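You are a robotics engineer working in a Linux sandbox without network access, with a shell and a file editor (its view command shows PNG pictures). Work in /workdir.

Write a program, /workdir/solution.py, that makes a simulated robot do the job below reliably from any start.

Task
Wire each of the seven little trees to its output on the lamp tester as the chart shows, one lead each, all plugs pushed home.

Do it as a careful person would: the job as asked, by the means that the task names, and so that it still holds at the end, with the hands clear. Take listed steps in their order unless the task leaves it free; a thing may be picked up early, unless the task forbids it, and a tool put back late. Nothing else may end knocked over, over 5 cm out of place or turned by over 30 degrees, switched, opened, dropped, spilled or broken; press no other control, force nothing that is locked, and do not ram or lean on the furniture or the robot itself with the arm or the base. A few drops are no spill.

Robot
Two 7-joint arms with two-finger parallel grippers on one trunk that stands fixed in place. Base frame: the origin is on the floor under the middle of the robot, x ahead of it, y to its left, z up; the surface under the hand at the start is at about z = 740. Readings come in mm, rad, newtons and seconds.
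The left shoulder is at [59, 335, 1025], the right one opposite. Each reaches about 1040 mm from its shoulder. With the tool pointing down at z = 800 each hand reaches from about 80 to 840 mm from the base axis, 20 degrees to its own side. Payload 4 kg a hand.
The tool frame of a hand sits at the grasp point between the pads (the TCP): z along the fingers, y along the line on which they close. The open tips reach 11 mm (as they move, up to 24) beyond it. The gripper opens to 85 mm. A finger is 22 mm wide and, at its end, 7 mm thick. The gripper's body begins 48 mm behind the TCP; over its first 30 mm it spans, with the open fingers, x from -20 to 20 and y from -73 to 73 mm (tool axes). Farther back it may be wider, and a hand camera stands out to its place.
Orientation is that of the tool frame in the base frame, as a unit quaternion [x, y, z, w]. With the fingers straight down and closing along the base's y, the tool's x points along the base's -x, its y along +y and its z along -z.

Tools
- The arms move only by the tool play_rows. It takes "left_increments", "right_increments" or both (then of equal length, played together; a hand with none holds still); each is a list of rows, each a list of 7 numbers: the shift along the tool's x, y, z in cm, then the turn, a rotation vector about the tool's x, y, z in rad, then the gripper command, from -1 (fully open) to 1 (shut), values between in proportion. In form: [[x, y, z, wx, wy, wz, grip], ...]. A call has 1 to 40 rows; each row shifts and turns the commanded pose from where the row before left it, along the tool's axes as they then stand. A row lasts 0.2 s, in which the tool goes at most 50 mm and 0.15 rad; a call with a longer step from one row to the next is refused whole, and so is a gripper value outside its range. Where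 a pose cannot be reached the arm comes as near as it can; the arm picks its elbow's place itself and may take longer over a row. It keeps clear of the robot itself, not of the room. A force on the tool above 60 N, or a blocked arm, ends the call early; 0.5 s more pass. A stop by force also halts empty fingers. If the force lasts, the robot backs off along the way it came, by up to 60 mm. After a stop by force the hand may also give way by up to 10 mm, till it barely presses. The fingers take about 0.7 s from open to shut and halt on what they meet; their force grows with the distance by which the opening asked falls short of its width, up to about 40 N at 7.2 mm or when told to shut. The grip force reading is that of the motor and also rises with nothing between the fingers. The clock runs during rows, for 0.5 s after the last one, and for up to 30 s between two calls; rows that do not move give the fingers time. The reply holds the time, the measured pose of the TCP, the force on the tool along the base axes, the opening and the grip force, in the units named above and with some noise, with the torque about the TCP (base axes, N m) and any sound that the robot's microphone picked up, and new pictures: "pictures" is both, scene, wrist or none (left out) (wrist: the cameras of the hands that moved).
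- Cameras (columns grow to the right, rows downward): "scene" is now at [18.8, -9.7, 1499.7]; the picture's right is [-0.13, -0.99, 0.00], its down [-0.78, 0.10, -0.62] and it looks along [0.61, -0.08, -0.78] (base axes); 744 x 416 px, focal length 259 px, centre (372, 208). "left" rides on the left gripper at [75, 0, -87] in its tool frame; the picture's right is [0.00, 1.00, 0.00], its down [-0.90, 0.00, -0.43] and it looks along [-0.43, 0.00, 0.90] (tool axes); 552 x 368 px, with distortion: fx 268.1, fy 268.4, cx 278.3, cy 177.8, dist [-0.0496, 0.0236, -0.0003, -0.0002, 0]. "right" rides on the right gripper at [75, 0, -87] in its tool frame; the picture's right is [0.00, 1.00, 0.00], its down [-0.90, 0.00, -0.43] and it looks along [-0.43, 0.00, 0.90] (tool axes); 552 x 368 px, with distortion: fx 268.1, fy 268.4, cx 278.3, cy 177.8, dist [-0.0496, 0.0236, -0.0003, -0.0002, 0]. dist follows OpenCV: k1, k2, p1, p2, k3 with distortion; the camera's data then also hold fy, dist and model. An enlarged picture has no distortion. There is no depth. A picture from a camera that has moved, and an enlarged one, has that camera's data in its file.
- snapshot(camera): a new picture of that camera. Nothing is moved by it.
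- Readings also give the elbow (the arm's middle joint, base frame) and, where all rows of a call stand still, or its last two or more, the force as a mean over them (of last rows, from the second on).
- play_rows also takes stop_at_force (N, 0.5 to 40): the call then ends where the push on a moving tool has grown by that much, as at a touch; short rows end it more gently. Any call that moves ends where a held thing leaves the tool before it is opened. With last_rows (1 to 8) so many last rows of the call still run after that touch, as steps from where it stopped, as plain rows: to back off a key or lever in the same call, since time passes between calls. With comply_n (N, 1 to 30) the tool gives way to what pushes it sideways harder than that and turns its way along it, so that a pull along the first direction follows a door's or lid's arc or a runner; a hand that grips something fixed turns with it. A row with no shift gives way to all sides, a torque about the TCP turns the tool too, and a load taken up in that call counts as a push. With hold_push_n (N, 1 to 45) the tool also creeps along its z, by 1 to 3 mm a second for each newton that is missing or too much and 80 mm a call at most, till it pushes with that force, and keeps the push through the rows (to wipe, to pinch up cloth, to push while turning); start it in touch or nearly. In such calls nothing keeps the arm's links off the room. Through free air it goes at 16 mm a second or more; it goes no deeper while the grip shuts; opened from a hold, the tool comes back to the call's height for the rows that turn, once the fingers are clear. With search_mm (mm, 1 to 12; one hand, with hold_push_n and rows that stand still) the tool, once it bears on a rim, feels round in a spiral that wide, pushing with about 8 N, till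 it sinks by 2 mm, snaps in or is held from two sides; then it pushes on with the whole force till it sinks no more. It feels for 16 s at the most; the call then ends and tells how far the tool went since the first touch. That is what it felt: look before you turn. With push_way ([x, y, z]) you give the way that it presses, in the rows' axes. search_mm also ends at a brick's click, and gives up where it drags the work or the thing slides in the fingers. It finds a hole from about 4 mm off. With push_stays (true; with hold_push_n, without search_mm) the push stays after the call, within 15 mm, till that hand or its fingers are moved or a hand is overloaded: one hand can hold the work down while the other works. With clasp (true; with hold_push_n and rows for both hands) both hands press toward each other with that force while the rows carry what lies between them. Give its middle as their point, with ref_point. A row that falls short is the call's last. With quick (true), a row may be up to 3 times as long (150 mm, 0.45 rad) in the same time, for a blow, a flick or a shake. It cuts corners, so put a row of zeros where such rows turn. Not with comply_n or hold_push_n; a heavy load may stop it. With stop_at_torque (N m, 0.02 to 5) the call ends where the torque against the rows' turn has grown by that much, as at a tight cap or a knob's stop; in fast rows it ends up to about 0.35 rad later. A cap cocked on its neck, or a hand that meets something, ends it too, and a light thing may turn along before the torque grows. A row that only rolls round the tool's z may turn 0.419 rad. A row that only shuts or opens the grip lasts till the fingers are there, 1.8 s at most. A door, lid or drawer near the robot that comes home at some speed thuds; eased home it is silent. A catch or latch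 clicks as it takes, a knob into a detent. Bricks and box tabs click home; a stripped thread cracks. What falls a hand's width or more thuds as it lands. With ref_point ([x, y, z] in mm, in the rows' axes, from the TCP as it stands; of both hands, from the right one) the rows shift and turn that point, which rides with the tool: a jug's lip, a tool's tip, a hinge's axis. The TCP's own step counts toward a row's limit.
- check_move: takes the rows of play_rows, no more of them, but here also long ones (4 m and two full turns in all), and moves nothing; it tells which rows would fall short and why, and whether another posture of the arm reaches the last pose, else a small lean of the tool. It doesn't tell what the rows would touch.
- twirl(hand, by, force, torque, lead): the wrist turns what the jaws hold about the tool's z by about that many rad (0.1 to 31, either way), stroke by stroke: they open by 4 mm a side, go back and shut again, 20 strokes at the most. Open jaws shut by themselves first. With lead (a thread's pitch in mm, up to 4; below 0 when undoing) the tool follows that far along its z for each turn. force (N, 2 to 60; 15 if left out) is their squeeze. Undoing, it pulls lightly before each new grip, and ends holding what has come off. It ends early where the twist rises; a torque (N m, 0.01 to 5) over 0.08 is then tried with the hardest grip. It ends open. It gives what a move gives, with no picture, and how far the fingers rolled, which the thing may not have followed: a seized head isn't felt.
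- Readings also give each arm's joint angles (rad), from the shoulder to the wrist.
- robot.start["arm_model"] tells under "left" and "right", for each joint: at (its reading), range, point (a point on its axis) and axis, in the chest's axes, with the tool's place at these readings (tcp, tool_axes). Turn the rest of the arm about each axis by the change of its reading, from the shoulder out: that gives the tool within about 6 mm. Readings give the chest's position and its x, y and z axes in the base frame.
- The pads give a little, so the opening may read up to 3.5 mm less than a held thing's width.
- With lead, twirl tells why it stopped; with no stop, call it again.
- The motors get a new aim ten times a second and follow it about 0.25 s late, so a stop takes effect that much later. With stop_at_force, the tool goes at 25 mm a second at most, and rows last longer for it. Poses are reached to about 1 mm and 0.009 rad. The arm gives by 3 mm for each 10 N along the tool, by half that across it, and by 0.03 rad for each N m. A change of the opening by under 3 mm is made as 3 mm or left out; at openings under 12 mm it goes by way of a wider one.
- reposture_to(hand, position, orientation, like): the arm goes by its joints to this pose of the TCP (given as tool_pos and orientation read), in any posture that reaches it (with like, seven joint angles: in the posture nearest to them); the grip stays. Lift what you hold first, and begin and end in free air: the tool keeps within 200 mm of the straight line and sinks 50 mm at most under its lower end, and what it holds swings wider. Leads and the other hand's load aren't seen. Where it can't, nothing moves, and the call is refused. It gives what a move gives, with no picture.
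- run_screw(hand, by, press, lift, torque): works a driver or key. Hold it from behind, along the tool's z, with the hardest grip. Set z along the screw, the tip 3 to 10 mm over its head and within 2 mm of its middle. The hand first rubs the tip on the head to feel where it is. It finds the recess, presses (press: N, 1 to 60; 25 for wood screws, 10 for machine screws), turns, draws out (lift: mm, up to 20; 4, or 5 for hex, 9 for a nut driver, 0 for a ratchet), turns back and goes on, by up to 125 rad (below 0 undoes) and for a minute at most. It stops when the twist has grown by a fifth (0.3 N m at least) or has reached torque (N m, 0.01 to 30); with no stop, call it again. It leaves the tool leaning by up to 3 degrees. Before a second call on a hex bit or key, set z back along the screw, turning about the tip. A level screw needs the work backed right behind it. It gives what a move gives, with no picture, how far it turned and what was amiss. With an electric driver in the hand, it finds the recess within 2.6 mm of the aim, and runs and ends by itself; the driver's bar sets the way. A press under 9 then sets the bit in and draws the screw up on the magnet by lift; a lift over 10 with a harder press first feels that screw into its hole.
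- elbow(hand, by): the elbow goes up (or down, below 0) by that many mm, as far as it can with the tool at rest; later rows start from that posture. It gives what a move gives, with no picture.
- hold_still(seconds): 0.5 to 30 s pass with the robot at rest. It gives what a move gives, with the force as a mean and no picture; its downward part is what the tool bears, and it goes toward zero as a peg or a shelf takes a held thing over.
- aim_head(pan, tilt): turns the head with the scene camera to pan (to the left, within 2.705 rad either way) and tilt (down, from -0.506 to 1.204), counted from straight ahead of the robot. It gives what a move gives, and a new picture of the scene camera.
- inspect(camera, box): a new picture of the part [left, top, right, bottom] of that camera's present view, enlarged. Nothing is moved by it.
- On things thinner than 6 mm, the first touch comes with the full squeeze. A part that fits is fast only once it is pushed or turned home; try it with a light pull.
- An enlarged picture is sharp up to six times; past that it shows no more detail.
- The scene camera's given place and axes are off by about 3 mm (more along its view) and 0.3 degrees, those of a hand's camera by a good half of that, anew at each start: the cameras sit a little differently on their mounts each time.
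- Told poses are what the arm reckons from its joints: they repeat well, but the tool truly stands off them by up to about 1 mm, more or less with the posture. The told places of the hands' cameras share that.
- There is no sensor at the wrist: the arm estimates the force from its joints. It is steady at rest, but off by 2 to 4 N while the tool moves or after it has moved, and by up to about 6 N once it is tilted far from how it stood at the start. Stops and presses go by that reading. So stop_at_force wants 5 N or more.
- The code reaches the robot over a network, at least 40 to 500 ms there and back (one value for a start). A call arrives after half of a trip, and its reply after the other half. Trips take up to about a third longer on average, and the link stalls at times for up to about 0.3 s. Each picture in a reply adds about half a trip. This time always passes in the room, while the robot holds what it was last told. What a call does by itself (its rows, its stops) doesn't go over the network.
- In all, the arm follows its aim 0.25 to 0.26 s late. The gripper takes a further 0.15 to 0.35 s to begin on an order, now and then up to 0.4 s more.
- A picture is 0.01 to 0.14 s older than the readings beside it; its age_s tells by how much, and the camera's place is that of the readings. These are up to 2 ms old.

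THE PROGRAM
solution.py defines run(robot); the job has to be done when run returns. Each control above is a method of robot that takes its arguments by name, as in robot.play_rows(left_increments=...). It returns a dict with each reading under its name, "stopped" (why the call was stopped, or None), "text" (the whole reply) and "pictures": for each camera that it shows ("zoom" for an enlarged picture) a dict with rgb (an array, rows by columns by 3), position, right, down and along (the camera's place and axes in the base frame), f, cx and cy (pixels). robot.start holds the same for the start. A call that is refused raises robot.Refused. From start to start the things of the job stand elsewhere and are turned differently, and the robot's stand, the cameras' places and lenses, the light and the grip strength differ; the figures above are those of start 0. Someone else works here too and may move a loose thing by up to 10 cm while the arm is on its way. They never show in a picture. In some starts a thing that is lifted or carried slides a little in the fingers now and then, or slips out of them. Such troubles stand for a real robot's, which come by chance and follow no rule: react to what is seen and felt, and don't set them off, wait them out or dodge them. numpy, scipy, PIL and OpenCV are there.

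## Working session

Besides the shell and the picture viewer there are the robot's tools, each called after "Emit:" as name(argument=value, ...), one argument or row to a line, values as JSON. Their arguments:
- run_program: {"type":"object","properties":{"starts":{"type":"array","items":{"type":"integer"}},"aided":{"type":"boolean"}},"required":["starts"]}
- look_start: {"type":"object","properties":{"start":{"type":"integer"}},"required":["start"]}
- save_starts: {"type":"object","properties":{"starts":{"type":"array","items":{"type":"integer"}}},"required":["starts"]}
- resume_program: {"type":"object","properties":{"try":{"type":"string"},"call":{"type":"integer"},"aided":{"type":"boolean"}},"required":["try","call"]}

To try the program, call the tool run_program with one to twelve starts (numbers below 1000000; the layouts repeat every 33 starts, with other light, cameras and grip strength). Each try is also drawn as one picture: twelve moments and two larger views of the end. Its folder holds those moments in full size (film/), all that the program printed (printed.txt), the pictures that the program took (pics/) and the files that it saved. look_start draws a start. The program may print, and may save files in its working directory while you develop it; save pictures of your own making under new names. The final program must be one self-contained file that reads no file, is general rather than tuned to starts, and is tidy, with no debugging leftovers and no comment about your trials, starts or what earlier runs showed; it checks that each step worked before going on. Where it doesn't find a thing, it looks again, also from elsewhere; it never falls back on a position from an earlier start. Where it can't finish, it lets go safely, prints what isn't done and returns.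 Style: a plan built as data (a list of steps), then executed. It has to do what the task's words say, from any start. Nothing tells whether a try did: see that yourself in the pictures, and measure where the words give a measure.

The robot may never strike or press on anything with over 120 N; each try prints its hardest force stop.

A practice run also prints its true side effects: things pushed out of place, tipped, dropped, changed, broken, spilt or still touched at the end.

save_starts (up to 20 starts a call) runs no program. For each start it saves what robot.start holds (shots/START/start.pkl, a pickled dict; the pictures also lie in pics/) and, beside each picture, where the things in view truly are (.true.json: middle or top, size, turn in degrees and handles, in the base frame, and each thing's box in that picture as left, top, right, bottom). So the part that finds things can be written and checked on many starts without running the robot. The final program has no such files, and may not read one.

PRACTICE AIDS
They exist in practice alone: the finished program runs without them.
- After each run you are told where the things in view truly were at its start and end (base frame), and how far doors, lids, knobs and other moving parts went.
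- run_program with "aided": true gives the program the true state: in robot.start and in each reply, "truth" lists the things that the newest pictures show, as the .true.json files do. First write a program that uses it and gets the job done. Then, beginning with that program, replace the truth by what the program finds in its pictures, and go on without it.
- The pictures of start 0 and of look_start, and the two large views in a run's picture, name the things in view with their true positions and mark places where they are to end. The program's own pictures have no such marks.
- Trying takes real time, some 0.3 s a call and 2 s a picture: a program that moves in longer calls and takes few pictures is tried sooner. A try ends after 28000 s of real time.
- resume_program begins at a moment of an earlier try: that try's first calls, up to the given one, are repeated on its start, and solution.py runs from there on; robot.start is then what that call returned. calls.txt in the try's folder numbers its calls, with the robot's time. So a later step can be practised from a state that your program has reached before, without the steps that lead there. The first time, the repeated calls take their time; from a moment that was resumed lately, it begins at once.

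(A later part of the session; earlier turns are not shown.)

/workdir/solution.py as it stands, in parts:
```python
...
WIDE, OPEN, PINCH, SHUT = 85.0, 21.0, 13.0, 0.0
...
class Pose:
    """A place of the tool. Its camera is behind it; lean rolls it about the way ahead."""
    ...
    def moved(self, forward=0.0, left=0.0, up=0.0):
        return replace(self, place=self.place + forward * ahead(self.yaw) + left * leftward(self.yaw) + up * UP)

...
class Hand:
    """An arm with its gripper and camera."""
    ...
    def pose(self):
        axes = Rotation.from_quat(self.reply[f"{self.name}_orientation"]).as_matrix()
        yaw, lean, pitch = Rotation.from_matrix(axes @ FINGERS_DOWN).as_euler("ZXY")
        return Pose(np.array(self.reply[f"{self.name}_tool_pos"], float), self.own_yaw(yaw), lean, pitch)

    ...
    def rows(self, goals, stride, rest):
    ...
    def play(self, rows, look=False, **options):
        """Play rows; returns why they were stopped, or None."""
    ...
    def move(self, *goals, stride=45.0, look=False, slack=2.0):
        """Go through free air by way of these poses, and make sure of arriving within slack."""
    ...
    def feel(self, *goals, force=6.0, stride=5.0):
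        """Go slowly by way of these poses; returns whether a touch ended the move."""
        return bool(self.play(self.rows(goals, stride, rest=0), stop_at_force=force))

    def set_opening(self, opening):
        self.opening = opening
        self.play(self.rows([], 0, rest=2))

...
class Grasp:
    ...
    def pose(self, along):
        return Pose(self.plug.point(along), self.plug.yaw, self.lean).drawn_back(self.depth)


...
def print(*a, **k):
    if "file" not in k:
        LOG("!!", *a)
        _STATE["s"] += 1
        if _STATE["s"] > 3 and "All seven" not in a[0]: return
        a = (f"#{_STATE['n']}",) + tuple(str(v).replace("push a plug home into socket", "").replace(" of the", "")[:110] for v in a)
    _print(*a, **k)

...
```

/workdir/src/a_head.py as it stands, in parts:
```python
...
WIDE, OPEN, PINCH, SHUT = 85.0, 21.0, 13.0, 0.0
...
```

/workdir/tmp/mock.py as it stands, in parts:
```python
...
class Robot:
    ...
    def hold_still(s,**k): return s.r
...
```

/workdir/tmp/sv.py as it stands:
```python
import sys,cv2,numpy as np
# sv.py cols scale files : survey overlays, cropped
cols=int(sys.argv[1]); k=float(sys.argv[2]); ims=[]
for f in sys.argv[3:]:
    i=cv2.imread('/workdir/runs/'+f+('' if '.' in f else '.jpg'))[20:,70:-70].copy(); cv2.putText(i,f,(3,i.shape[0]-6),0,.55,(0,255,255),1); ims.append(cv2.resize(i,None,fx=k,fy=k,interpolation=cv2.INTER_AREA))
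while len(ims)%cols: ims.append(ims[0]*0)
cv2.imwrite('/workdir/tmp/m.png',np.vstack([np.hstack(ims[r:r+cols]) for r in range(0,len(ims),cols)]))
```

Emit:
run_program(
  starts=[7,18,8,1,12,5,6,9],
)

```text
start 7: the program ran to its end; ended at 767 s after 253 calls; force stops 1, the hardest at 60 N; side effects: none; picture: runs/019_start7/film.png
truly, at the start (base frame, mm): test lead middle [499.0, 169.0, 743.0]; lead plug middle [556.0, 405.0, 747.0], turned -18.0 degrees; lead plug middle [428.0, -61.0, 747.0], turned 176.0 degrees; test lead middle [439.0, -104.0, 742.0]; lead plug middle [450.0, 139.0, 747.0], turned 175.0 degrees; lead plug middle [432.0, -348.0, 747.0], turned -2.0 degrees; test lead middle [508.0, 27.0, 743.0]; lead plug middle [508.0, 268.0, 747.0], turned 2.0 degrees; lead plug middle [483.0, -216.0, 747.0], turned 178.0 degrees; test lead middle [543.0, -79.0, 743.0]; lead plug middle [582.0, 160.0, 747.0], turned -3.0 degrees; lead plug middle [452.0, -301.0, 747.0], turned 146.0 degrees; test lead middle [532.0, -5.0, 762.0]; lead plug middle [458.0, 210.0, 747.0], turned -172.0 degrees; lead plug middle [694.0, -85.0, 817.0], turned 110.0 degrees; test lead middle [546.0, -188.0, 743.0]
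truly, at the end (base frame, mm): test lead middle [526.0, 203.0, 755.0]; lead plug middle [629.0, 45.0, 770.0], turned -84.0 degrees; lead plug middle [637.0, 337.0, 770.0], turned 96.0 degrees; test lead middle [457.0, -85.0, 742.0]; lead plug middle [502.0, 145.0, 747.0], turned 145.0 degrees; lead plug middle [476.0, -326.0, 747.0], turned 5.0 degrees; test lead middle [524.0, 34.0, 743.0]; lead plug middle [605.0, 261.0, 747.0], turned -40.0 degrees; lead plug middle [477.0, -205.0, 747.0], turned 173.0 degrees; test lead middle [523.0, 133.0, 756.0]; lead plug middle [620.0, -30.0, 770.0], turned -96.0 degrees; lead plug middle [637.0, 275.0, 770.0], turned 92.0 degrees; test lead middle [604.0, 56.0, 784.0]; lead plug middle [637.0, 151.0, 770.0], turned 90.0 degrees; test lead middle [485.0, 219.0, 753.0]; lead plug middle [633.0, 83.0, 770.0], turned 82.0 degrees
#146  1 tester: the lead is caught or has slipped
#198  1 tester: the lead is caught or has slipped
#253 Not done:  3 long trough

start 18: the program ran to its end; ended at 600 s after 200 calls; force stops 0; side effects: none; picture: runs/019_start18/film.png
truly, at the start (base frame, mm): test lead middle [477.0, 200.0, 742.0]; lead plug middle [529.0, 438.0, 747.0], turned 167.0 degrees; lead plug middle [425.0, -37.0, 747.0], turned -7.0 degrees; test lead middle [449.0, -87.0, 743.0]; lead plug middle [447.0, 157.0, 747.0], turned 176.0 degrees; lead plug middle [454.0, -330.0, 747.0], turned 1.0 degrees; test lead middle [494.0, -15.0, 743.0]; lead plug middle [520.0, 222.0, 747.0], turned 10.0 degrees; lead plug middle [477.0, -254.0, 747.0], turned -171.0 degrees; test lead middle [480.0, -138.0, 743.0]; lead plug middle [485.0, 102.0, 747.0], turned -13.0 degrees; lead plug middle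 [494.0, -379.0, 747.0], turned 175.0 degrees; test lead middle [606.0, 54.0, 743.0]; lead plug middle [560.0, 287.0, 747.0], turned 177.0 degrees; lead plug middle [605.0, -179.0, 747.0], turned -19.0 degrees; test lead middle [558.0, -71.0, 743.0]
truly, at the end (base frame, mm): test lead middle [535.0, 133.0, 754.0]; lead plug middle [637.0, -26.0, 770.0], turned 88.0 degrees; lead plug middle [637.0, 292.0, 770.0], turned 91.0 degrees; test lead middle [531.0, 201.0, 753.0]; lead plug middle [637.0, 50.0, 770.0], turned 89.0 degrees; lead plug middle [637.0, 354.0, 770.0], turned 91.0 degrees; test lead middle [494.0, -15.0, 743.0]; lead plug middle [521.0, 223.0, 747.0], turned 9.0 degrees; lead plug middle [476.0, -254.0, 747.0], turned -171.0 degrees; test lead middle [480.0, -138.0, 743.0]; lead plug middle [480.0, 103.0, 747.0], turned -8.0 degrees; lead plug middle [495.0, -379.0, 747.0], turned 172.0 degrees; test lead middle [591.0, 69.0, 760.0]; lead plug middle [520.0, 177.0, 751.0], turned -150.0 degrees; lead plug middle [635.0, 89.0, 770.0], turned 87.0 degrees; test lead middle [557.0, -78.0, 743.0]
#186  3 long trough: the cord cannot be pinched anywhere
#188  3 long trough: the cord cannot be pinched anywhere
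#190  3 long trough: the cord cannot be pinched anywhere

start 8: the program ran to its end; ended at 168 s after 69 calls; force stops 0; side effects: none; picture: runs/019_start8/film.png
truly, at the start (base frame, mm): test lead middle [475.0, 119.0, 743.0]; lead plug middle [490.0, 363.0, 747.0], turned 176.0 degrees; lead plug middle [461.0, -124.0, 747.0], turned -3.0 degrees; test lead middle [488.0, -86.0, 742.0]; lead plug middle [502.0, 158.0, 747.0], turned 176.0 degrees; lead plug middle [475.0, -329.0, 747.0], turned -3.0 degrees; test lead middle [532.0, 106.0, 743.0]; lead plug middle [531.0, 350.0, 747.0], turned 0.0 degrees; lead plug middle [530.0, -138.0, 747.0], turned 179.0 degrees; test lead middle [567.0, -100.0, 743.0]; lead plug middle [565.0, 144.0, 747.0], turned 1.0 degrees; lead plug middle [566.0, -344.0, 747.0], turned 180.0 degrees; test lead middle [610.0, 118.0, 742.0]; lead plug middle [620.0, 362.0, 747.0], turned 177.0 degrees; lead plug middle [601.0, -126.0, 747.0], turned -2.0 degrees; test lead middle [675.0, -216.0, 742.0]
truly, at the end (base frame, mm): test lead middle [475.0, 119.0, 743.0]; lead plug middle [490.0, 363.0, 747.0], turned 176.0 degrees; lead plug middle [461.0, -124.0, 747.0], turned -3.0 degrees; test lead middle [488.0, -86.0, 742.0]; lead plug middle [502.0, 158.0, 747.0], turned 176.0 degrees; lead plug middle [475.0, -329.0, 747.0], turned -3.0 degrees; test lead middle [532.0, 106.0, 743.0]; lead plug middle [531.0, 350.0, 747.0], turned 0.0 degrees; lead plug middle [530.0, -138.0, 747.0], turned 179.0 degrees; test lead middle [567.0, -100.0, 743.0]; lead plug middle [568.0, 144.0, 747.0], turned 180.0 degrees; lead plug middle [569.0, -344.0, 747.0], turned 1.0 degrees; test lead middle [610.0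, 118.0, 742.0]; lead plug middle [618.0, 362.0, 747.0], turned 157.0 degrees; lead plug middle [600.0, -125.0, 747.0], turned 4.0 degrees; test lead middle [676.0, -216.0, 742.0]
#55  4 long trough: the cord cannot be pinched anywhere
#57  4 long trough: the cord cannot be pinched anywhere
#59  4 long trough: the cord cannot be pinched anywhere

start 1: the program ran to its end; ended at 389 s after 144 calls; force stops 0; side effects: none; picture: runs/019_start1/film.png
truly, at the start (base frame, mm): test lead middle [414.0, 51.0, 743.0]; lead plug middle [414.0, 295.0, 747.0], turned 180.0 degrees; lead plug middle [415.0, -193.0, 747.0], turned 1.0 degrees; test lead middle [470.0, -10.0, 742.0]; lead plug middle [450.0, 233.0, 747.0], turned -176.0 degrees; lead plug middle [492.0, -253.0, 747.0], turned 5.0 degrees; test lead middle [469.0, 124.0, 743.0]; lead plug middle [446.0, 367.0, 747.0], turned 6.0 degrees; lead plug middle [491.0, -119.0, 747.0], turned -175.0 degrees; test lead middle [514.0, -75.0, 743.0]; lead plug middle [523.0, 169.0, 747.0], turned -2.0 degrees; lead plug middle [504.0, -319.0, 747.0], turned 177.0 degrees; test lead middle [542.0, 108.0, 742.0]; lead plug middle [544.0, 352.0, 747.0], turned 179.0 degrees; lead plug middle [542.0, -136.0, 747.0], turned 0.0 degrees; test lead middle [568.0, -91.0, 743.0]
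truly, at the end (base frame, mm): test lead middle [414.0, 51.0, 743.0]; lead plug middle [414.0, 295.0, 747.0], turned 180.0 degrees; lead plug middle [415.0, -193.0, 747.0], turned 1.0 degrees; test lead middle [470.0, -10.0, 742.0]; lead plug middle [450.0, 233.0, 747.0], turned -176.0 degrees; lead plug middle [492.0, -253.0, 747.0], turned 5.0 degrees; test lead middle [468.0, 124.0, 743.0]; lead plug middle [446.0, 367.0, 747.0], turned 6.0 degrees; lead plug middle [491.0, -119.0, 747.0], turned -175.0 degrees; test lead middle [514.0, -73.0, 742.0]; lead plug middle [521.0, 171.0, 747.0], turned 156.0 degrees; lead plug middle [505.0, -317.0, 747.0], turned 38.0 degrees; test lead middle [514.0, 147.0, 749.0]; lead plug middle [633.0, -27.0, 769.0], turned 80.0 degrees; lead plug middle [491.0, 385.0, 747.0], turned 178.0 degrees; test lead middle [568.0, -91.0, 743.0]
#144 Not done:  4 tester
#144 Not done:  2 long trough
#144 Not done:  2 tester

start 12: the program ran to its end; ended at 1199 s after 427 calls; force stops 0; side effects: none; picture: runs/019_start12/film.png
truly, at the start (base frame, mm): test lead middle [307.0, 73.0, 743.0]; lead plug middle [307.0, 317.0, 747.0], turned 180.0 degrees; lead plug middle [309.0, -171.0, 747.0], turned 1.0 degrees; test lead middle [386.0, -165.0, 743.0]; lead plug middle [353.0, 76.0, 747.0], turned -180.0 degrees; lead plug middle [418.0, -406.0, 747.0], turned 7.0 degrees; test lead middle [393.0, 22.0, 743.0]; lead plug middle [395.0, 266.0, 747.0], turned 0.0 degrees; lead plug middle [388.0, -222.0, 747.0], turned -174.0 degrees; test lead middle [370.0, -56.0, 743.0]; lead plug middle [364.0, 186.0, 747.0], turned 8.0 degrees; lead plug middle [381.0, -298.0, 747.0], turned -179.0 degrees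; test lead middle [434.0, 128.0, 742.0]; lead plug middle [436.0, 372.0, 747.0], turned 179.0 degrees; lead plug middle [431.0, -116.0, 747.0], turned -1.0 degrees; test lead middle [423.0, -73.0, 743.0]
truly, at the end (base frame, mm): test lead middle [428.0, -211.0, 753.0]; lead plug middle [537.0, -353.0, 770.0], turned 88.0 degrees; lead plug middle [537.0, -66.0, 770.0], turned 92.0 degrees; test lead middle [420.0, -113.0, 752.0]; lead plug middle [537.0, -229.0, 770.0], turned 88.0 degrees; lead plug middle [537.0, 10.0, 770.0], turned 102.0 degrees; test lead middle [433.0, 196.0, 752.0]; lead plug middle [537.0, 48.0, 770.0], turned -89.0 degrees; lead plug middle [537.0, 350.0, 770.0], turned 92.0 degrees; test lead middle [411.0, 164.0, 753.0]; lead plug middle [537.0, 86.0, 770.0], turned 89.0 degrees; lead plug middle [537.0, 226.0, 770.0], turned 91.0 degrees; test lead middle [435.0, 131.0, 752.0]; lead plug middle [537.0, -28.0, 770.0], turned 88.0 degrees; lead plug middle [537.0, 288.0, 770.0], turned 92.0 degrees; test lead middle [412.0, -210.0, 753.0]
#354  7 tester: the fingers came down on something
#362  7 tester: the fingers came down on something
#427 All seven trees are wired.

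start 5: the program ran to its end; ended at 438 s after 162 calls; force stops 0; side effects: none; picture: runs/019_start5/film.png
truly, at the start (base frame, mm): test lead middle [480.0, 162.0, 744.0]; lead plug middle [475.0, 404.0, 747.0], turned -179.0 degrees; lead plug middle [550.0, -60.0, 747.0], turned 42.0 degrees; test lead middle [498.0, -125.0, 743.0]; lead plug middle [491.0, 119.0, 747.0], turned -180.0 degrees; lead plug middle [506.0, -368.0, 747.0], turned 1.0 degrees; test lead middle [489.0, -14.0, 743.0]; lead plug middle [507.0, 229.0, 747.0], turned -2.0 degrees; lead plug middle [468.0, -257.0, 747.0], turned 175.0 degrees; test lead middle [563.0, -42.0, 743.0]; lead plug middle [555.0, 202.0, 747.0], turned 2.0 degrees; lead plug middle [569.0, -286.0, 747.0], turned -179.0 degrees; test lead middle [590.0, 134.0, 742.0]; lead plug middle [586.0, 378.0, 747.0], turned -179.0 degrees; lead plug middle [597.0, -109.0, 747.0], turned 2.0 degrees; test lead middle [618.0, -157.0, 743.0]
truly, at the end (base frame, mm): test lead middle [470.0, 165.0, 743.0]; lead plug middle [462.0, 406.0, 747.0], turned 175.0 degrees; lead plug middle [553.0, -51.0, 747.0], turned 52.0 degrees; test lead middle [498.0, -125.0, 743.0]; lead plug middle [493.0, 119.0, 747.0], turned -179.0 degrees; lead plug middle [507.0, -368.0, 747.0], turned 1.0 degrees; test lead middle [487.0, -14.0, 742.0]; lead plug middle [490.0, 229.0, 747.0], turned 6.0 degrees; lead plug middle [469.0, -257.0, 747.0], turned 174.0 degrees; test lead middle [486.0, 239.0, 744.0]; lead plug middle [546.0, 300.0, 750.0], turned 171.0 degrees; lead plug middle [604.0, 323.0, 747.0], turned 105.0 degrees; test lead middle [488.0, 232.0, 761.0]; lead plug middle [525.0, 280.0, 748.0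], turned 173.0 degrees; lead plug middle [575.0, 300.0, 748.0], turned 1.0 degrees; test lead middle [618.0, -157.0, 743.0]
#47  6 tester: the left hand fell short of its aim
#64  6 tester: the left hand fell short of its aim
#82  6 tester: the left hand fell short of its aim

start 6: the program ran to its end; ended at 1005 s after 369 calls; force stops 0; side effects: none; picture: runs/019_start6/film.png
truly, at the start (base frame, mm): test lead middle [367.0, 56.0, 743.0]; lead plug middle [355.0, 300.0, 747.0], turned -178.0 degrees; lead plug middle [380.0, -187.0, 747.0], turned 3.0 degrees; test lead middle [404.0, -32.0, 742.0]; lead plug middle [391.0, 212.0, 747.0], turned -177.0 degrees; lead plug middle [418.0, -276.0, 747.0], turned 4.0 degrees; test lead middle [427.0, 112.0, 743.0]; lead plug middle [413.0, 355.0, 747.0], turned 4.0 degrees; lead plug middle [438.0, -132.0, 747.0], turned -178.0 degrees; test lead middle [478.0, -44.0, 743.0]; lead plug middle [473.0, 199.0, 747.0], turned -1.0 degrees; lead plug middle [484.0, -286.0, 747.0], turned -174.0 degrees; test lead middle [488.0, 61.0, 743.0]; lead plug middle [483.0, 305.0, 747.0], turned 1.0 degrees; lead plug middle [490.0, -183.0, 747.0], turned -176.0 degrees; test lead middle [502.0, -110.0, 743.0]
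truly, at the end (base frame, mm): test lead middle [461.0, -214.0, 752.0]; lead plug middle [587.0, -294.0, 770.0], turned 79.0 degrees; lead plug middle [587.0, -144.0, 770.0], turned -94.0 degrees; test lead middle [470.0, -111.0, 752.0]; lead plug middle [587.0, -232.0, 770.0], turned -81.0 degrees; lead plug middle [587.0, 8.0, 770.0], turned -92.0 degrees; test lead middle [479.0, -214.0, 752.0]; lead plug middle [587.0, -356.0, 770.0], turned 88.0 degrees; lead plug middle [587.0, -68.0, 770.0], turned 92.0 degrees; test lead middle [490.0, 209.0, 752.0]; lead plug middle [587.0, 46.0, 770.0], turned -89.0 degrees; lead plug middle [587.0, 366.0, 770.0], turned -92.0 degrees; test lead middle [481.0, 43.0, 750.0]; lead plug middle [587.0, -106.0, 770.0], turned -90.0 degrees; lead plug middle [587.0, 180.0, 770.0], turned -92.0 degrees; test lead middle [465.0, 167.0, 752.0]
#369 All seven trees are wired.

start 9: the program ran to its end; ended at 477 s after 185 calls; force stops 0; side effects: none; picture: runs/019_start9/film.png
truly, at the start (base frame, mm): test lead middle [432.0, 42.0, 743.0]; lead plug middle [440.0, 286.0, 747.0], turned 178.0 degrees; lead plug middle [427.0, -202.0, 747.0], turned -1.0 degrees; test lead middle [436.0, -148.0, 743.0]; lead plug middle [443.0, 96.0, 747.0], turned -179.0 degrees; lead plug middle [430.0, -392.0, 747.0], turned -1.0 degrees; test lead middle [551.0, -30.0, 743.0]; lead plug middle [559.0, 214.0, 747.0], turned -2.0 degrees; lead plug middle [541.0, -274.0, 747.0], turned 177.0 degrees; test lead middle [508.0, -113.0, 743.0]; lead plug middle [510.0, 131.0, 747.0], turned 0.0 degrees; lead plug middle [504.0, -357.0, 747.0], turned 179.0 degrees; test lead middle [535.0, 83.0, 742.0]; lead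 plug middle [540.0, 327.0, 747.0], turned 178.0 degrees; lead plug middle [532.0, -161.0, 747.0], turned 0.0 degrees; test lead middle [585.0, -179.0, 743.0]
truly, at the end (base frame, mm): test lead middle [433.0, 43.0, 742.0]; lead plug middle [439.0, 287.0, 747.0], turned 4.0 degrees; lead plug middle [426.0, -201.0, 747.0], turned 167.0 degrees; test lead middle [436.0, -148.0, 742.0]; lead plug middle [442.0, 96.0, 747.0], turned 131.0 degrees; lead plug middle [429.0, -392.0, 747.0], turned 6.0 degrees; test lead middle [539.0, 86.0, 754.0]; lead plug middle [636.0, -74.0, 770.0], turned -89.0 degrees; lead plug middle [637.0, 249.0, 770.0], turned 93.0 degrees; test lead middle [513.0, -117.0, 742.0]; lead plug middle [520.0, 126.0, 747.0], turned -178.0 degrees; lead plug middle [505.0, -361.0, 747.0], turned 5.0 degrees; test lead middle [525.0, -11.0, 751.0]; lead plug middle [636.0, -150.0, 770.0], turned -89.0 degrees; lead plug middle [637.0, 125.0, 770.0], turned 93.0 degrees; test lead middle [440.0, -7.0, 717.0]
#175  1 long trough: the cord cannot be pinched anywhere
#177  1 long trough: the cord cannot be pinched anywhere
#179  1 long trough: the cord cannot be pinched anywhere
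```

```bash
cd /workdir; python tmp/sum.py 019 | sed 's/\( X\)\+/ X/; s/\(!!#[0-9]* the cord cannot be pinched anywhere \?\)\{2,\}/!!NOPINCH.. /g; s/the left hand fell short of its aim/short/g'
```

```text
019_start1 389s St-10 Sl-10 Ss-10 | #30 o6 hov(-1,7) P(11,-1) L(-5,0,-0.2) P(12,-0) | #64 o4 PF(11,-1) press#86 press#95 press#104 press#114 press#123 press#132 press#141 X 

019_start12 1198s St-13 Sl-1 Sl-13 Ss-6 Ss-15 | #43 o6 PF(8,0) press#65 press#74 L(44,3,-0.2) | #94 o4 L(-12,-41,0.2) | #127 o2 L(22,-19,-0.2) PF(7,1) press#164 press#173 press#182 press#191 press#200 press#209 | #214 o1 P(9,0) L(3,0,-0.2) PF(9,0) press#251 | #256 o3 L(36,40,0.4) c30 | #291 o5 P(9,0) L(68,-1,0.5) PF(7,0) press#328 press#337 press#346 | #351 o7(c90) touch6 !!#354 the fingers came down on something | #358 o7(c90) touch7 !!#362 the fingers came down on something free#366 tug#366 pinch#372 free#378 | #394 o7 L(30,47,0.2) !!#427 All seven trees are wired. 

019_start18 585s St-9 Sl-4 Sl-10 Ss-6 | #36 o6 L(19,18,-0.2) c30 | #72 o4 L(4,-5,-0.3) sure19 | #105 o2 PF(-6,-1) PF(-0,4) | #125 o2 L(20,-21,-0.3) | #158 o1(c10) PF(4,1) press#181 !!NOPINCH.. X 

019_start5 438s St-5 Sl-7 Ss19 Ss-4 | #37 o6 !!#47 short | #54 o6 !!#64 short | #71 o6 !!#82 short | #89 o6 !!#99 short | #106 o6 !!#116 short | #123 o6 !!#134 short | #141 o6(c50) !!#151 short | #158 o6 !!#160 short X 

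019_start6 1004s St8 St-10 Sl-0 Sl-12 Ss4 Ss-8 | #51 o6 PF(10,-1) press#73 press#82 L(-18,-40,-0.6) c80 hov(-5,-2) P(10,-0) | #104 o4 P(11,-0) L(23,-16,-0.4) sure15 P(9,-0) | #137 o2 P(11,-0) reposture#153 L(40,-26,-0.2) PF(8,-0) press#176 | #181 o1 P(11,-0) L(15,-5,-0.2) PF(9,-1) press#219 | #224 o3 PF(6,0) press#246 press#256 press#265 press#274 L(19,10,0.3) | #294 o5 L(-5,-1,0.2) | #327 o7 PF(7,0) press#349 L(13,-5,0.1) !!#369 All seven trees are wired. 

019_start7 767s St-12 Sl-11 Ss5 Ss-14 | #37 o6(c20) L(-24,-42,-0.0) | #71 o4 L(13,-12,-0.4) | #105 o2 L(25,-46,-0.2) sure23 | #138 o1 !!#146 the lead is caught or has slipped St-20 St-20 St-3 St-16 Sl-8 | #189 o1(c90) touch3 !!#198 the lead is caught or has slipped St5 St-15 Sl-9 | #227 o1(c80) St-16 X 

019_start8 150s St-1 Sl7 Sl-2 Ss-1 | #36 o6(c10) hov(8,-3) L(28,-8,-0.3) sure22 NOGRASP free#55 !!#55 the cord cannot be pinched anywhere NOGRASP free#57 !!#57 the cord cannot be pinched anywhere NOGRASP free#59 !!#59 the cord cannot be pinched anywhere NOGRASP free#61 !!#61 the cord cannot be pinched anywhere NOGRASP free#63 !!#63 the cord cannot be pinched anywhere NOGRASP free#65 !!#65 the cord cannot be pinched anywhere NOGRASP free#67 !!#67 the cord cannot be pinched anywhere NOGRASP free#69 !!#69 the cord cannot be pinched anywhere X 

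019_start9 470s St-12 Sl-11 Ss6 Ss-12 | #37 o6 PF(4,-1) press#60 L(-31,-1,-0.1) | #80 o4 L(6,-26,-0.2) | #114 o2 PF(4,-2) | #133 o2 P(10,-0) tug#152 pinch#157 tug#163 pinch#169 !!NOPINCH.. X 
```

```bash
cd /workdir; mv_() { awk -v a=$2 -v b=$3 '$1>=a && $1<=b' runs/$1/moves.txt | sed -E 's/ \[(-?[0-9.]+, ){6}-?[0-9.]+\]//; s/stopped in row ([0-9]+) \((left|right) hand\): the force on the tool changed by as much as was asked/T\1/; s/, /,/g' | cut -c1-${4:-200}; }; declare -f mv_ > tmp/fn.sh; mv_ 019_start1 41 45; mv_ 019_start1 76 100; grep -n "push\|press\|touch" runs/019_start1/log.txt | head -12 | cut -c1-120; mv_ 019_start12 56 78
```

```text
41 104.1 l 5 [583.7,-103.2,787.7] [-0.4,-0.2,-0.1] 13.6 
42 106.2 l 6 [603.4,-101.0,788.0] [-2.0,-0.7,0.6] 13.6 
43 113.7 l 34 [631.9,-101.5,785.7] [-31.5,9.1,7.5] 13.6  heard: snap
44 116.4 l 2 [632.0,-101.6,785.8] [-2.1,0.2,0.7] 21.1 
45 118.5 l 7 [610.6,-89.8,951.5] [0.2,-0.1,-1.6] 21.1 
76 206.3 l 6 [602.6,-26.6,787.9] [-0.7,-0.4,1.0] 13.6 
77 214.1 l 34 [632.2,-27.3,784.7] [-5.8,1.2,3.5] 13.6 T34
78 216.0 l 2 [632.3,-27.1,784.7] [-1.9,-0.4,0.0] 21.1 
79 218.0 l 7 [594.4,-29.5,949.6] [-0.7,-0.7,0.1] 21.1 
80 221.7 l 15 [394.4,479.9,990.8] [-0.2,-0.8,-0.8] 21.1 
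83 228.2 r 19 [614.1,-27.2,812.8] [0.0,-0.6,0.4] 20.7 
84 229.9 r 5 [613.7,-27.1,788.0] [0.5,0.0,-1.0] 20.7 
85 231.3 r 2 [613.8,-27.0,788.2] [0.6,0.3,-0.9] 13.6 
86 237.9 r 34 [632.0,-26.3,784.1] [-2.8,-0.9,0.8] 13.6 T30
87 239.4 r 2 [632.2,-25.9,784.0] [-3.3,0.3,1.9] 21.1 
88 241.4 r 7 [595.0,-25.3,949.9] [0.2,-0.7,-0.5] 21.1 
89 244.9 r 14 [396.0,-481.0,991.3] [0.0,1.2,0.0] 21.1 
92 251.4 r 19 [613.0,-26.3,812.9] [0.6,-0.2,0.6] 21.1 
93 253.1 r 5 [614.6,-27.0,787.6] [0.3,-0.1,-0.3] 21.1 
94 254.8 r 2 [614.2,-27.1,787.7] [-0.3,-0.4,0.2] 13.6 
95 261.3 r 34 [632.3,-26.5,784.2] [-5.3,-2.3,4.6] 13.6 T29
96 263.0 r 2 [632.3,-26.6,784.2] [-0.6,0.0,0.4] 21.1 
97 265.1 r 7 [594.6,-26.1,949.7] [0.6,0.3,0.1] 21.1 
98 268.6 r 14 [394.2,-479.8,989.0] [1.0,0.8,-0.2] 21.1 
11:#33 67s touch 0.1 False
13:#43 114s push True [10.59 -0.94] -2.1 lean -0.15 cam 0.5
17:#52 132s touch 0.2 False
19:#59 152s push True [11.53 -0.06] -2.9 lean -0.0 cam 0.5
23:#67 167s touch 0.0 False
25:#77 214s push False [11.41 -0.84] -3.3 lean -0.0 cam 0.38
27:#86 238s press False [18.13  0.86 -3.9 ]
29:#95 261s press False [18.43  0.66 -3.8 ]
31:#104 285s press False [18.33 -0.34 -3.4 ]
33:#114 310s press False [18.03 -0.24 -4.2 ]
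35:#123 334s press False [17.93 -0.04 -4.  ]
37:#132 358s press False [18.33 -0.04 -3.7 ]
56 154.5 l 34 [532.4,-104.4,785.2] [-3.3,1.6,-1.0] 13.5 T34
57 156.1 l 2 [532.2,-105.4,784.9] [-1.7,0.7,0.1] 21.2 
58 158.3 l 7 [496.3,-106.0,950.3] [-0.1,1.6,0.3] 21.2 
59 162.3 l 16 [394.7,480.1,991.0] [-0.8,-1.0,-0.1] 21.2 
62 169.1 r 19 [516.3,-104.4,812.5] [4.2,-2.1,1.7] 20.8 
63 170.9 r 5 [516.4,-104.6,787.9] [1.5,-0.2,2.7] 20.8 
64 172.7 r 2 [516.5,-104.5,788.4] [1.6,0.7,2.7] 13.5 
65 178.7 r 34 [533.4,-103.5,785.0] [-3.3,-1.3,3.0] 13.5 T26
66 180.3 r 2 [533.4,-102.6,785.0] [-0.4,-0.3,1.6] 21.2 
67 182.5 r 7 [495.2,-103.1,949.6] [2.5,0.7,0.7] 21.2 
68 186.2 r 14 [395.2,-480.0,990.8] [3.2,-0.3,0.3] 21.2 
71 193.1 r 19 [516.7,-102.7,813.6] [2.0,0.3,0.8] 21.2 
72 195.1 r 6 [517.1,-102.6,787.5] [2.0,-1.8,1.7] 21.2 
73 196.7 r 2 [517.1,-103.0,787.7] [1.2,-1.0,0.8] 13.5 
74 202.7 r 34 [532.8,-103.5,784.9] [-3.2,-1.1,1.5] 13.5 T26 heard: snap
75 204.3 r 2 [532.8,-102.2,784.2] [-1.8,-0.1,2.4] 21.2 
76 206.5 r 7 [495.2,-102.8,950.1] [2.5,-0.8,-0.1] 21.2 
77 210.1 r 14 [395.3,-480.4,990.9] [2.7,-1.4,-0.4] 21.2 
```

```bash
cd /workdir; cat > tmp/mk.sh <<'E'
#!/bin/bash
# mk.sh < body : experiment program on top of the library
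cd /workdir; cat src/[a-y]_*.py > solution.py; cat >> solution.py <<'X'
np.set_printoptions(precision=1, suppress=True, linewidth=170)
def LOG(*a): pass
def SNAP(*a): pass
def T(h,n,near=None):
    r=h.robot.snapshot(camera=h.name); p=h.pose.place
    t=sorted([t for t in r.get("truth",[]) if t["name"]=="lead plug"],key=lambda t:np.linalg.norm(t["centre"]-p))[:1]
    print(n,p,np.round(h.reply[h.name+"_force"]),h.width,h.reply[h.name+"_grip_force"],[(t["centre"],t.get("tilt")) for t in t],"SNAP"*h.heard_snap,"%.1fs"%h.reply["t"])
X
cat >> solution.py
E
chmod +x tmp/mk.sh; tmp/mk.sh <<'E'
def run(robot):
    h=Hand(robot,"left"); h.opening=OPEN; T(h,"start")
    p=Pose(np.array([604.,-27,788]),0)
    h.move(p,stride=8); T(h,"back")
    h.set_opening(9); T(h,"narrow")
    h.play(h.rows([],0,rest=10),hold_push_n=20,push_way=[-1,0,0]); T(h,"push20")
    h.play(h.rows([],0,rest=10),hold_push_n=32,push_way=[-1,0,0]); T(h,"push32")
    h.play(h.rows([],0,rest=10),hold_push_n=44,push_way=[-1,0,0]); T(h,"push44")
    h.feel(h.pose.moved(12),force=5,stride=1.5); T(h,"feel")
    h.set_opening(OPEN); T(h,"open")
E
```

```text
(no output)
```

Emit:
resume_program(
  try="runs/019_start1",
  call=78,
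  aided=true,
)

```text
start 1: the program ran to its end; ended at 234 s after 15 calls; force stops 0; side effects: none; picture: runs/020_start1/film.png
truly, at the start (base frame, mm): test lead middle [414.0, 51.0, 743.0]; lead plug middle [414.0, 295.0, 747.0], turned 180.0 degrees; lead plug middle [415.0, -193.0, 747.0], turned 1.0 degrees; test lead middle [470.0, -10.0, 742.0]; lead plug middle [450.0, 233.0, 747.0], turned -176.0 degrees; lead plug middle [492.0, -253.0, 747.0], turned 5.0 degrees; test lead middle [469.0, 124.0, 743.0]; lead plug middle [446.0, 367.0, 747.0], turned 6.0 degrees; lead plug middle [491.0, -119.0, 747.0], turned -175.0 degrees; test lead middle [514.0, -75.0, 743.0]; lead plug middle [523.0, 169.0, 747.0], turned -2.0 degrees; lead plug middle [504.0, -319.0, 747.0], turned 177.0 degrees; test lead middle [542.0, 108.0, 742.0]; lead plug middle [544.0, 352.0, 747.0], turned 179.0 degrees; lead plug middle [542.0, -136.0, 747.0], turned 0.0 degrees; test lead middle [568.0, -91.0, 743.0]
truly, at the end (base frame, mm): test lead middle [414.0, 51.0, 743.0]; lead plug middle [414.0, 295.0, 747.0], turned 180.0 degrees; lead plug middle [415.0, -193.0, 747.0], turned 1.0 degrees; test lead middle [470.0, -10.0, 742.0]; lead plug middle [450.0, 233.0, 747.0], turned -176.0 degrees; lead plug middle [492.0, -253.0, 747.0], turned 5.0 degrees; test lead middle [468.0, 124.0, 743.0]; lead plug middle [446.0, 367.0, 747.0], turned 6.0 degrees; lead plug middle [491.0, -119.0, 747.0], turned -175.0 degrees; test lead middle [514.0, -73.0, 742.0]; lead plug middle [521.0, 171.0, 747.0], turned 163.0 degrees; lead plug middle [505.0, -317.0, 747.0], turned 38.0 degrees; test lead middle [515.0, 145.0, 749.0]; lead plug middle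 [637.0, -28.0, 770.0], turned 85.0 degrees; test lead middle [568.0, -91.0, 743.0]; lead plug middle [576.0, 153.0, 747.0], turned -2.0 degrees
start [632.1 -27.2 784.8] [-2. -0.  0.] 21.1 0.0 [([633.0, -28.0, 769.0], 92)]  216.0s
back [604.4 -27.5 787.2] [-0. -0.  0.] 21.1 0.0 [([633.0, -28.0, 769.0], 92)]  218.1s
narrow [604.3 -27.4 787.1] [-0.  0.  0.] 8.8 0.1 [([633.0, -28.0, 769.0], 92)]  219.8s
push20 [606.9 -28.2 787.4] [-20.   5.   6.] 8.8 0.2 [([633.0, -28.0, 769.0], 92)]  222.7s
push32 [606.9 -28.8 787.2] [-31.   8.  10.] 9.2 1.6 [([633.0, -28.0, 769.0], 93)]  225.6s
push44 [611.7 -28.3 787.9] [-40.   2.  10.] 9.2 2.0 [([637.0, -28.0, 769.0], 92)] SNAP 228.5s
feel [611.7 -28.1 788.4] [-4.  2.  3.] 8.8 1.1 [([637.0, -28.0, 770.0], 91)] SNAP 231.7s
open [611.5 -28.2 788.3] [-0. -0.  1.] 20.7 0.1 [([637.0, -28.0, 770.0], 91)] SNAP 233.9s
```

```bash
cd /workdir; . tmp/fn.sh; grep "first" runs/019_start5/log.txt | head -2 | cut -c1-150; mv_ 019_start5 43 48 330; echo; grep "first\|second\|survey" runs/019_start8/log.txt | sed -n '5,8p' | cut -c1-170; grep "first\|second\|push" runs/019_start9/log.txt | tail -5| cut -c1-150; grep "first\|second" runs/019_start18/log.txt | tail -1| cut -c1-150; python tmp/sv.py 2 0.75 019_start8/sv036 019_start8/sv055 019_start18/sv158 019_start18/sv186 019_start9/sv114 019_start9/sv133 019_start9/sv152 019_start9/sv175
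```

```text
#37 78s first socket 6 of the tester left [584.4  381.45 747.  ] 1.57 -10.0 0 0.0 to [563.76 315.   765.  ] 1.7
#54 126s first socket 6 of the tester left [476.25 572.75 747.  ] 1.79 -10.0 0 0.0 to [563.76 315.   765.  ] 1.7
43 90.5 l 7 [584.5,370.6,817.7] [1.3,-0.7,-1.4] 13.7 
44 109.3 l 33 [588.8,384.8,1271.2] [0.8,1.9,-3.2] 13.7 
45 110.9 l 5 [560.3,388.2,1270.0] [2.0,1.2,-3.3] 13.7 
46 113.0 l 17 [574.2,298.3,1228.3] [0.6,0.4,-3.2] 13.7  left hand out of reach,approached as far as the arm can: row 7 (row 7: joint 1,6 at its end (1 is at the shoulder); short by 18.0 mm and 0.017 rad)
47 113.8 l 11 [574.2,292.3,1224.3] [0.6,0.2,-3.1] 13.7  left hand out of reach,approached as far as the arm can: row 1 (row 1: joint 1,6 at its end (1 is at the shoulder); short by 10.0 mm and 0.017 rad)
48 119.0 l 23 [576.6,292.2,789.7] [0.8,-1.2,-0.7] 13.7 

#36 84s survey 13 ([688.5, -25.3], 0.0) ([688.8, 262.4], 0.0) ([691.1, -276.1], -0.3) rings 0
#36 84s first socket 6 of the tester left [644.7  364.75 747.  ] 1.53 -10.0 -0.1 10.0 to [569.48 315.   765.  ] 1.68
#55 150s survey 13 ([688.5, -21.3], 0.0) ([688.8, 262.4], 0.0) ([691.1, -276.1], -0.3) rings 0.23
#55 150s second socket 4 of the long trough [598.25 306.5  747.  ] 1.4 22.98 None
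#185 470s !! Not done: push a plug home into socket 1 of the short trough
#185 470s !! Not done: push a plug home into socket 5 of the tester
#185 470s !! Not done: push a plug home into socket 3 of the short trough
#185 470s !! Not done: push a plug home into socket 7 of the tester
#185 470s !! Not done: push a plug home into socket 2 of the short trough
#158 488s first socket 1 of the tester right [ 604.5  -182.95  747.  ] -1.93 -10.0 0.1 10.0 to [496.79 165.   765.  ] 2.38
```

View /workdir/tmp/m.png

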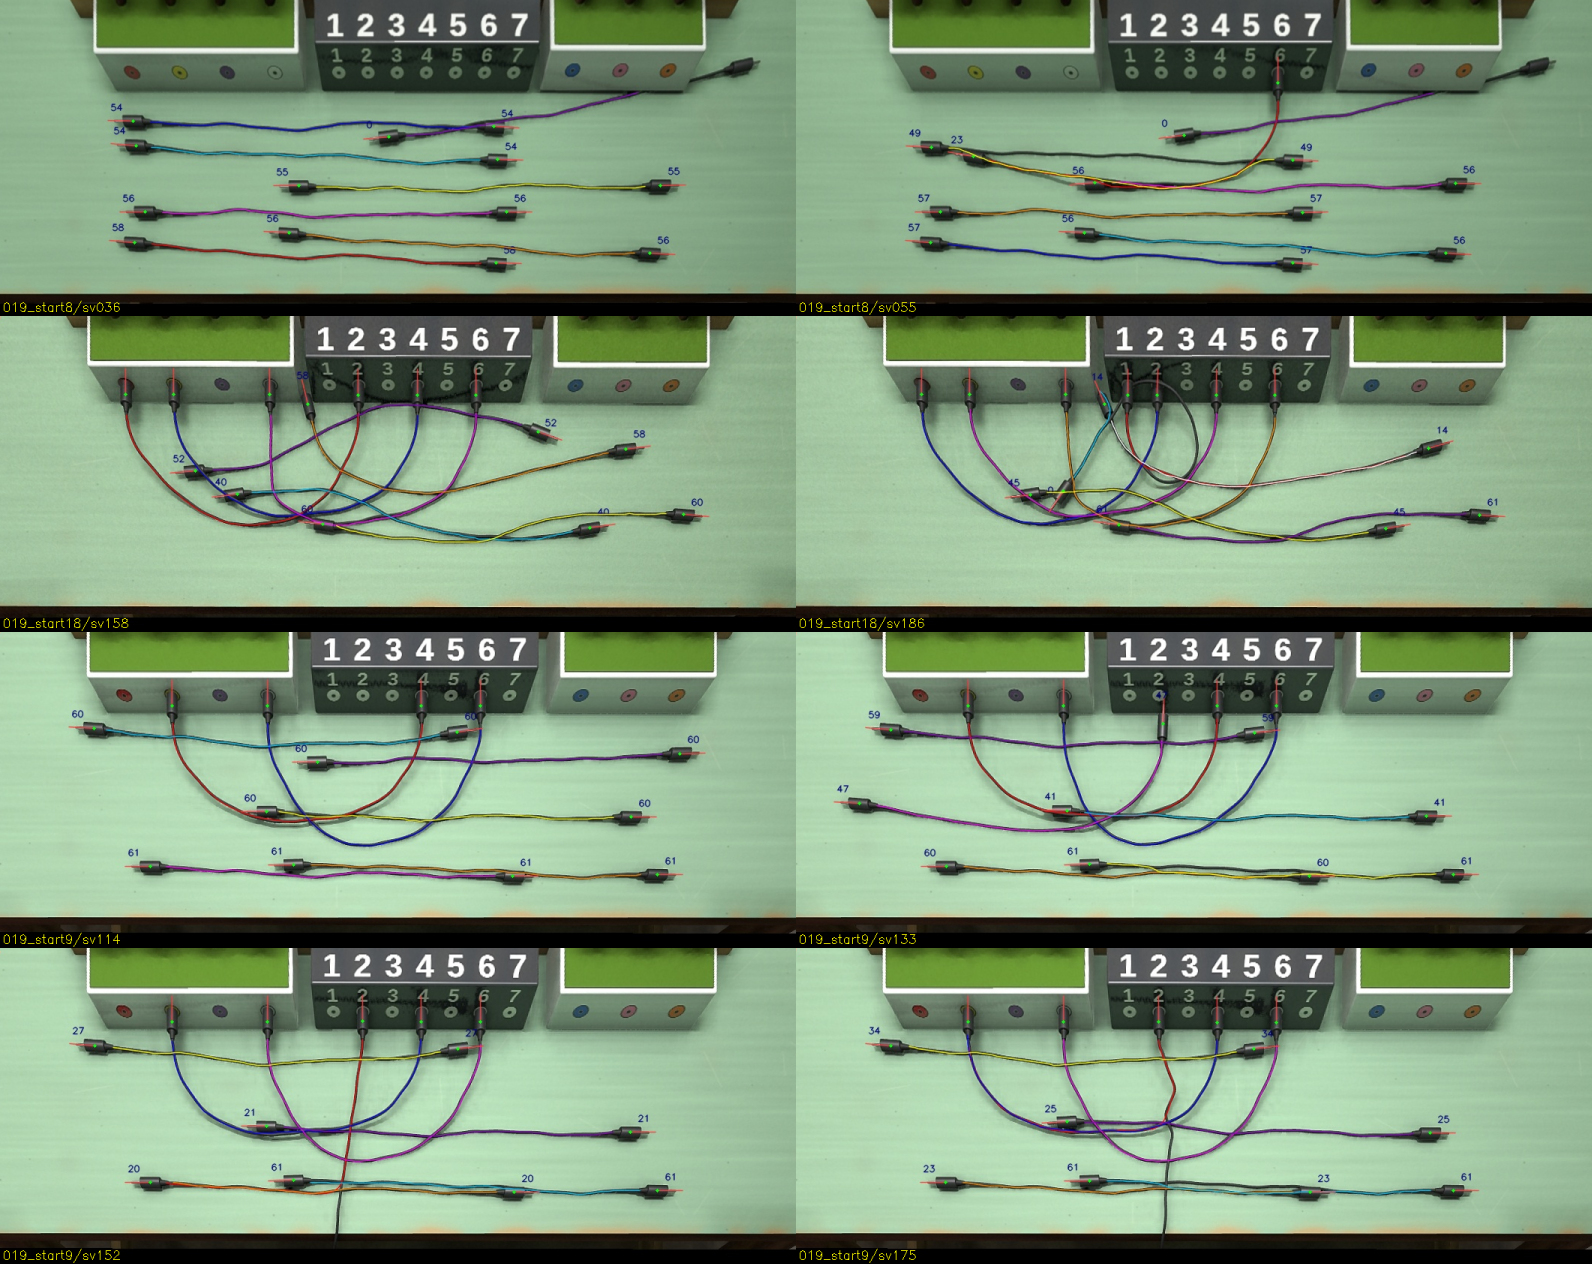

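```bash
cd /workdir; . tmp/fn.sh; awk '($1>=34 && $1<=47)' runs/019_start5/moves.txt | cut -c1-125 | sed 's/, /,/g'; grep "first" runs/019_start9/log.txt | tail -1| cut -c1-150;  mv_ 019_start9 137 146 120; tmp/mk.sh <<'E'
def run(robot):
    h=Hand(robot,"left"); h.opening=SHUT
    def look(n):
        out=[]
        for k in range(n):
            r=robot.snapshot(camera="scene")
            t=[t["centre"] for t in r["truth"] if t["name"]=="lead plug" and 752<t["centre"][2]<900 and t["centre"][2]!=770]
            out.append(np.int32(t).tolist()); h.reply=robot.hold_still(seconds=0.5)
        print("%.1f"%h.reply["t"],h.pose.place,str(out).replace(" ",""))
    look(14)
E
```

```text
34 74.2 r 7 [603.5,-294.0,950.5] [0.5,-0.1,-0.6] 85.0 [-0.4,0.6,-0.8,1.6,0.6,0.9,2.6] 
35 77.7 r 14 [395.3,-480.2,989.3] [1.4,-0.1,-1.1] 85.0 [-0.8,0.2,-0.5,1.8,0.1,1.1,1.9] 
38 82.3 l 11 [584.2,355.4,850.4] [0.7,0.5,-0.3] 20.7 [2.5,-1.0,2.0,1.5,0.9,1.2,1.0] 
39 84.0 l 5 [584.5,371.2,780.9] [1.8,1.0,0.0] 20.7 [2.5,-1.1,2.1,1.6,1.0,1.1,0.9] 
40 85.7 l 5 [585.2,371.0,764.0] [-0.2,-1.1,0.2] 20.7 [2.5,-1.1,2.1,1.6,1.1,1.1,0.9] stopped in row 5 (left hand): t
41 87.1 l 3 [584.0,369.7,765.1] [2.0,2.2,-2.3] 20.7 [2.5,-1.1,2.1,1.6,1.1,1.1,0.9] 
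42 88.5 l 2 [584.0,369.8,765.1] [1.8,2.2,-2.3] 13.7 [2.5,-1.1,2.1,1.6,1.1,1.1,0.9] 
43 90.5 l 7 [584.5,370.6,817.7] [1.3,-0.7,-1.4] 13.7 [2.5,-1.0,2.0,1.6,1.0,1.2,0.9] 
44 109.3 l 33 [588.8,384.8,1271.2] [0.8,1.9,-3.2] 13.7 [3.0,-0.5,2.1,1.0,1.4,1.9,1.6] 
45 110.9 l 5 [560.3,388.2,1270.0] [2.0,1.2,-3.3] 13.7 [3.0,-0.5,2.1,1.1,1.3,2.0,1.5] 
46 113.0 l 17 [574.2,298.3,1228.3] [0.6,0.4,-3.2] 13.7 [3.1,-0.6,2.0,1.2,1.4,2.1,1.4]  left hand out of reach,appr
47 113.8 l 11 [574.2,292.3,1224.3] [0.6,0.2,-3.1] 13.7 [3.1,-0.6,2.0,1.2,1.4,2.0,1.3]  left hand out of reach,appr
#133 360s first socket 2 of the tester left [525.55 401.78 747.  ] 1.48 -10.0 0 0.0 to [500. 405. 765.] 1.76
137 369.0 l 3 [521.8,390.8,765.7] [-0.2,0.3,0.7] 21.3 
138 370.6 l 2 [521.8,390.8,765.6] [-0.1,0.3,0.6] 13.5 
139 372.6 l 7 [522.3,391.6,818.5] [0.4,-1.7,0.3] 13.5 
140 391.4 l 33 [525.3,407.6,1269.3] [1.5,0.7,2.3] 13.5 
141 393.6 l 8 [488.6,479.1,1270.3] [2.5,0.9,3.8] 13.5 
142 397.7 l 17 [536.9,252.5,1169.7] [0.6,1.3,2.5] 13.5 
143 402.3 l 20 [581.2,1.3,817.9] [0.7,0.6,-0.3] 13.5 
144 403.9 l 5 [581.2,1.2,787.7] [-0.7,-2.1,0.4] 13.5 
145 405.8 l 6 [604.8,1.0,788.3] [-1.1,-1.7,1.3] 13.5 
146 413.2 l 34 [632.7,0.5,787.2] [-35.0,6.9,10.3] 13.5  heard: snap
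```

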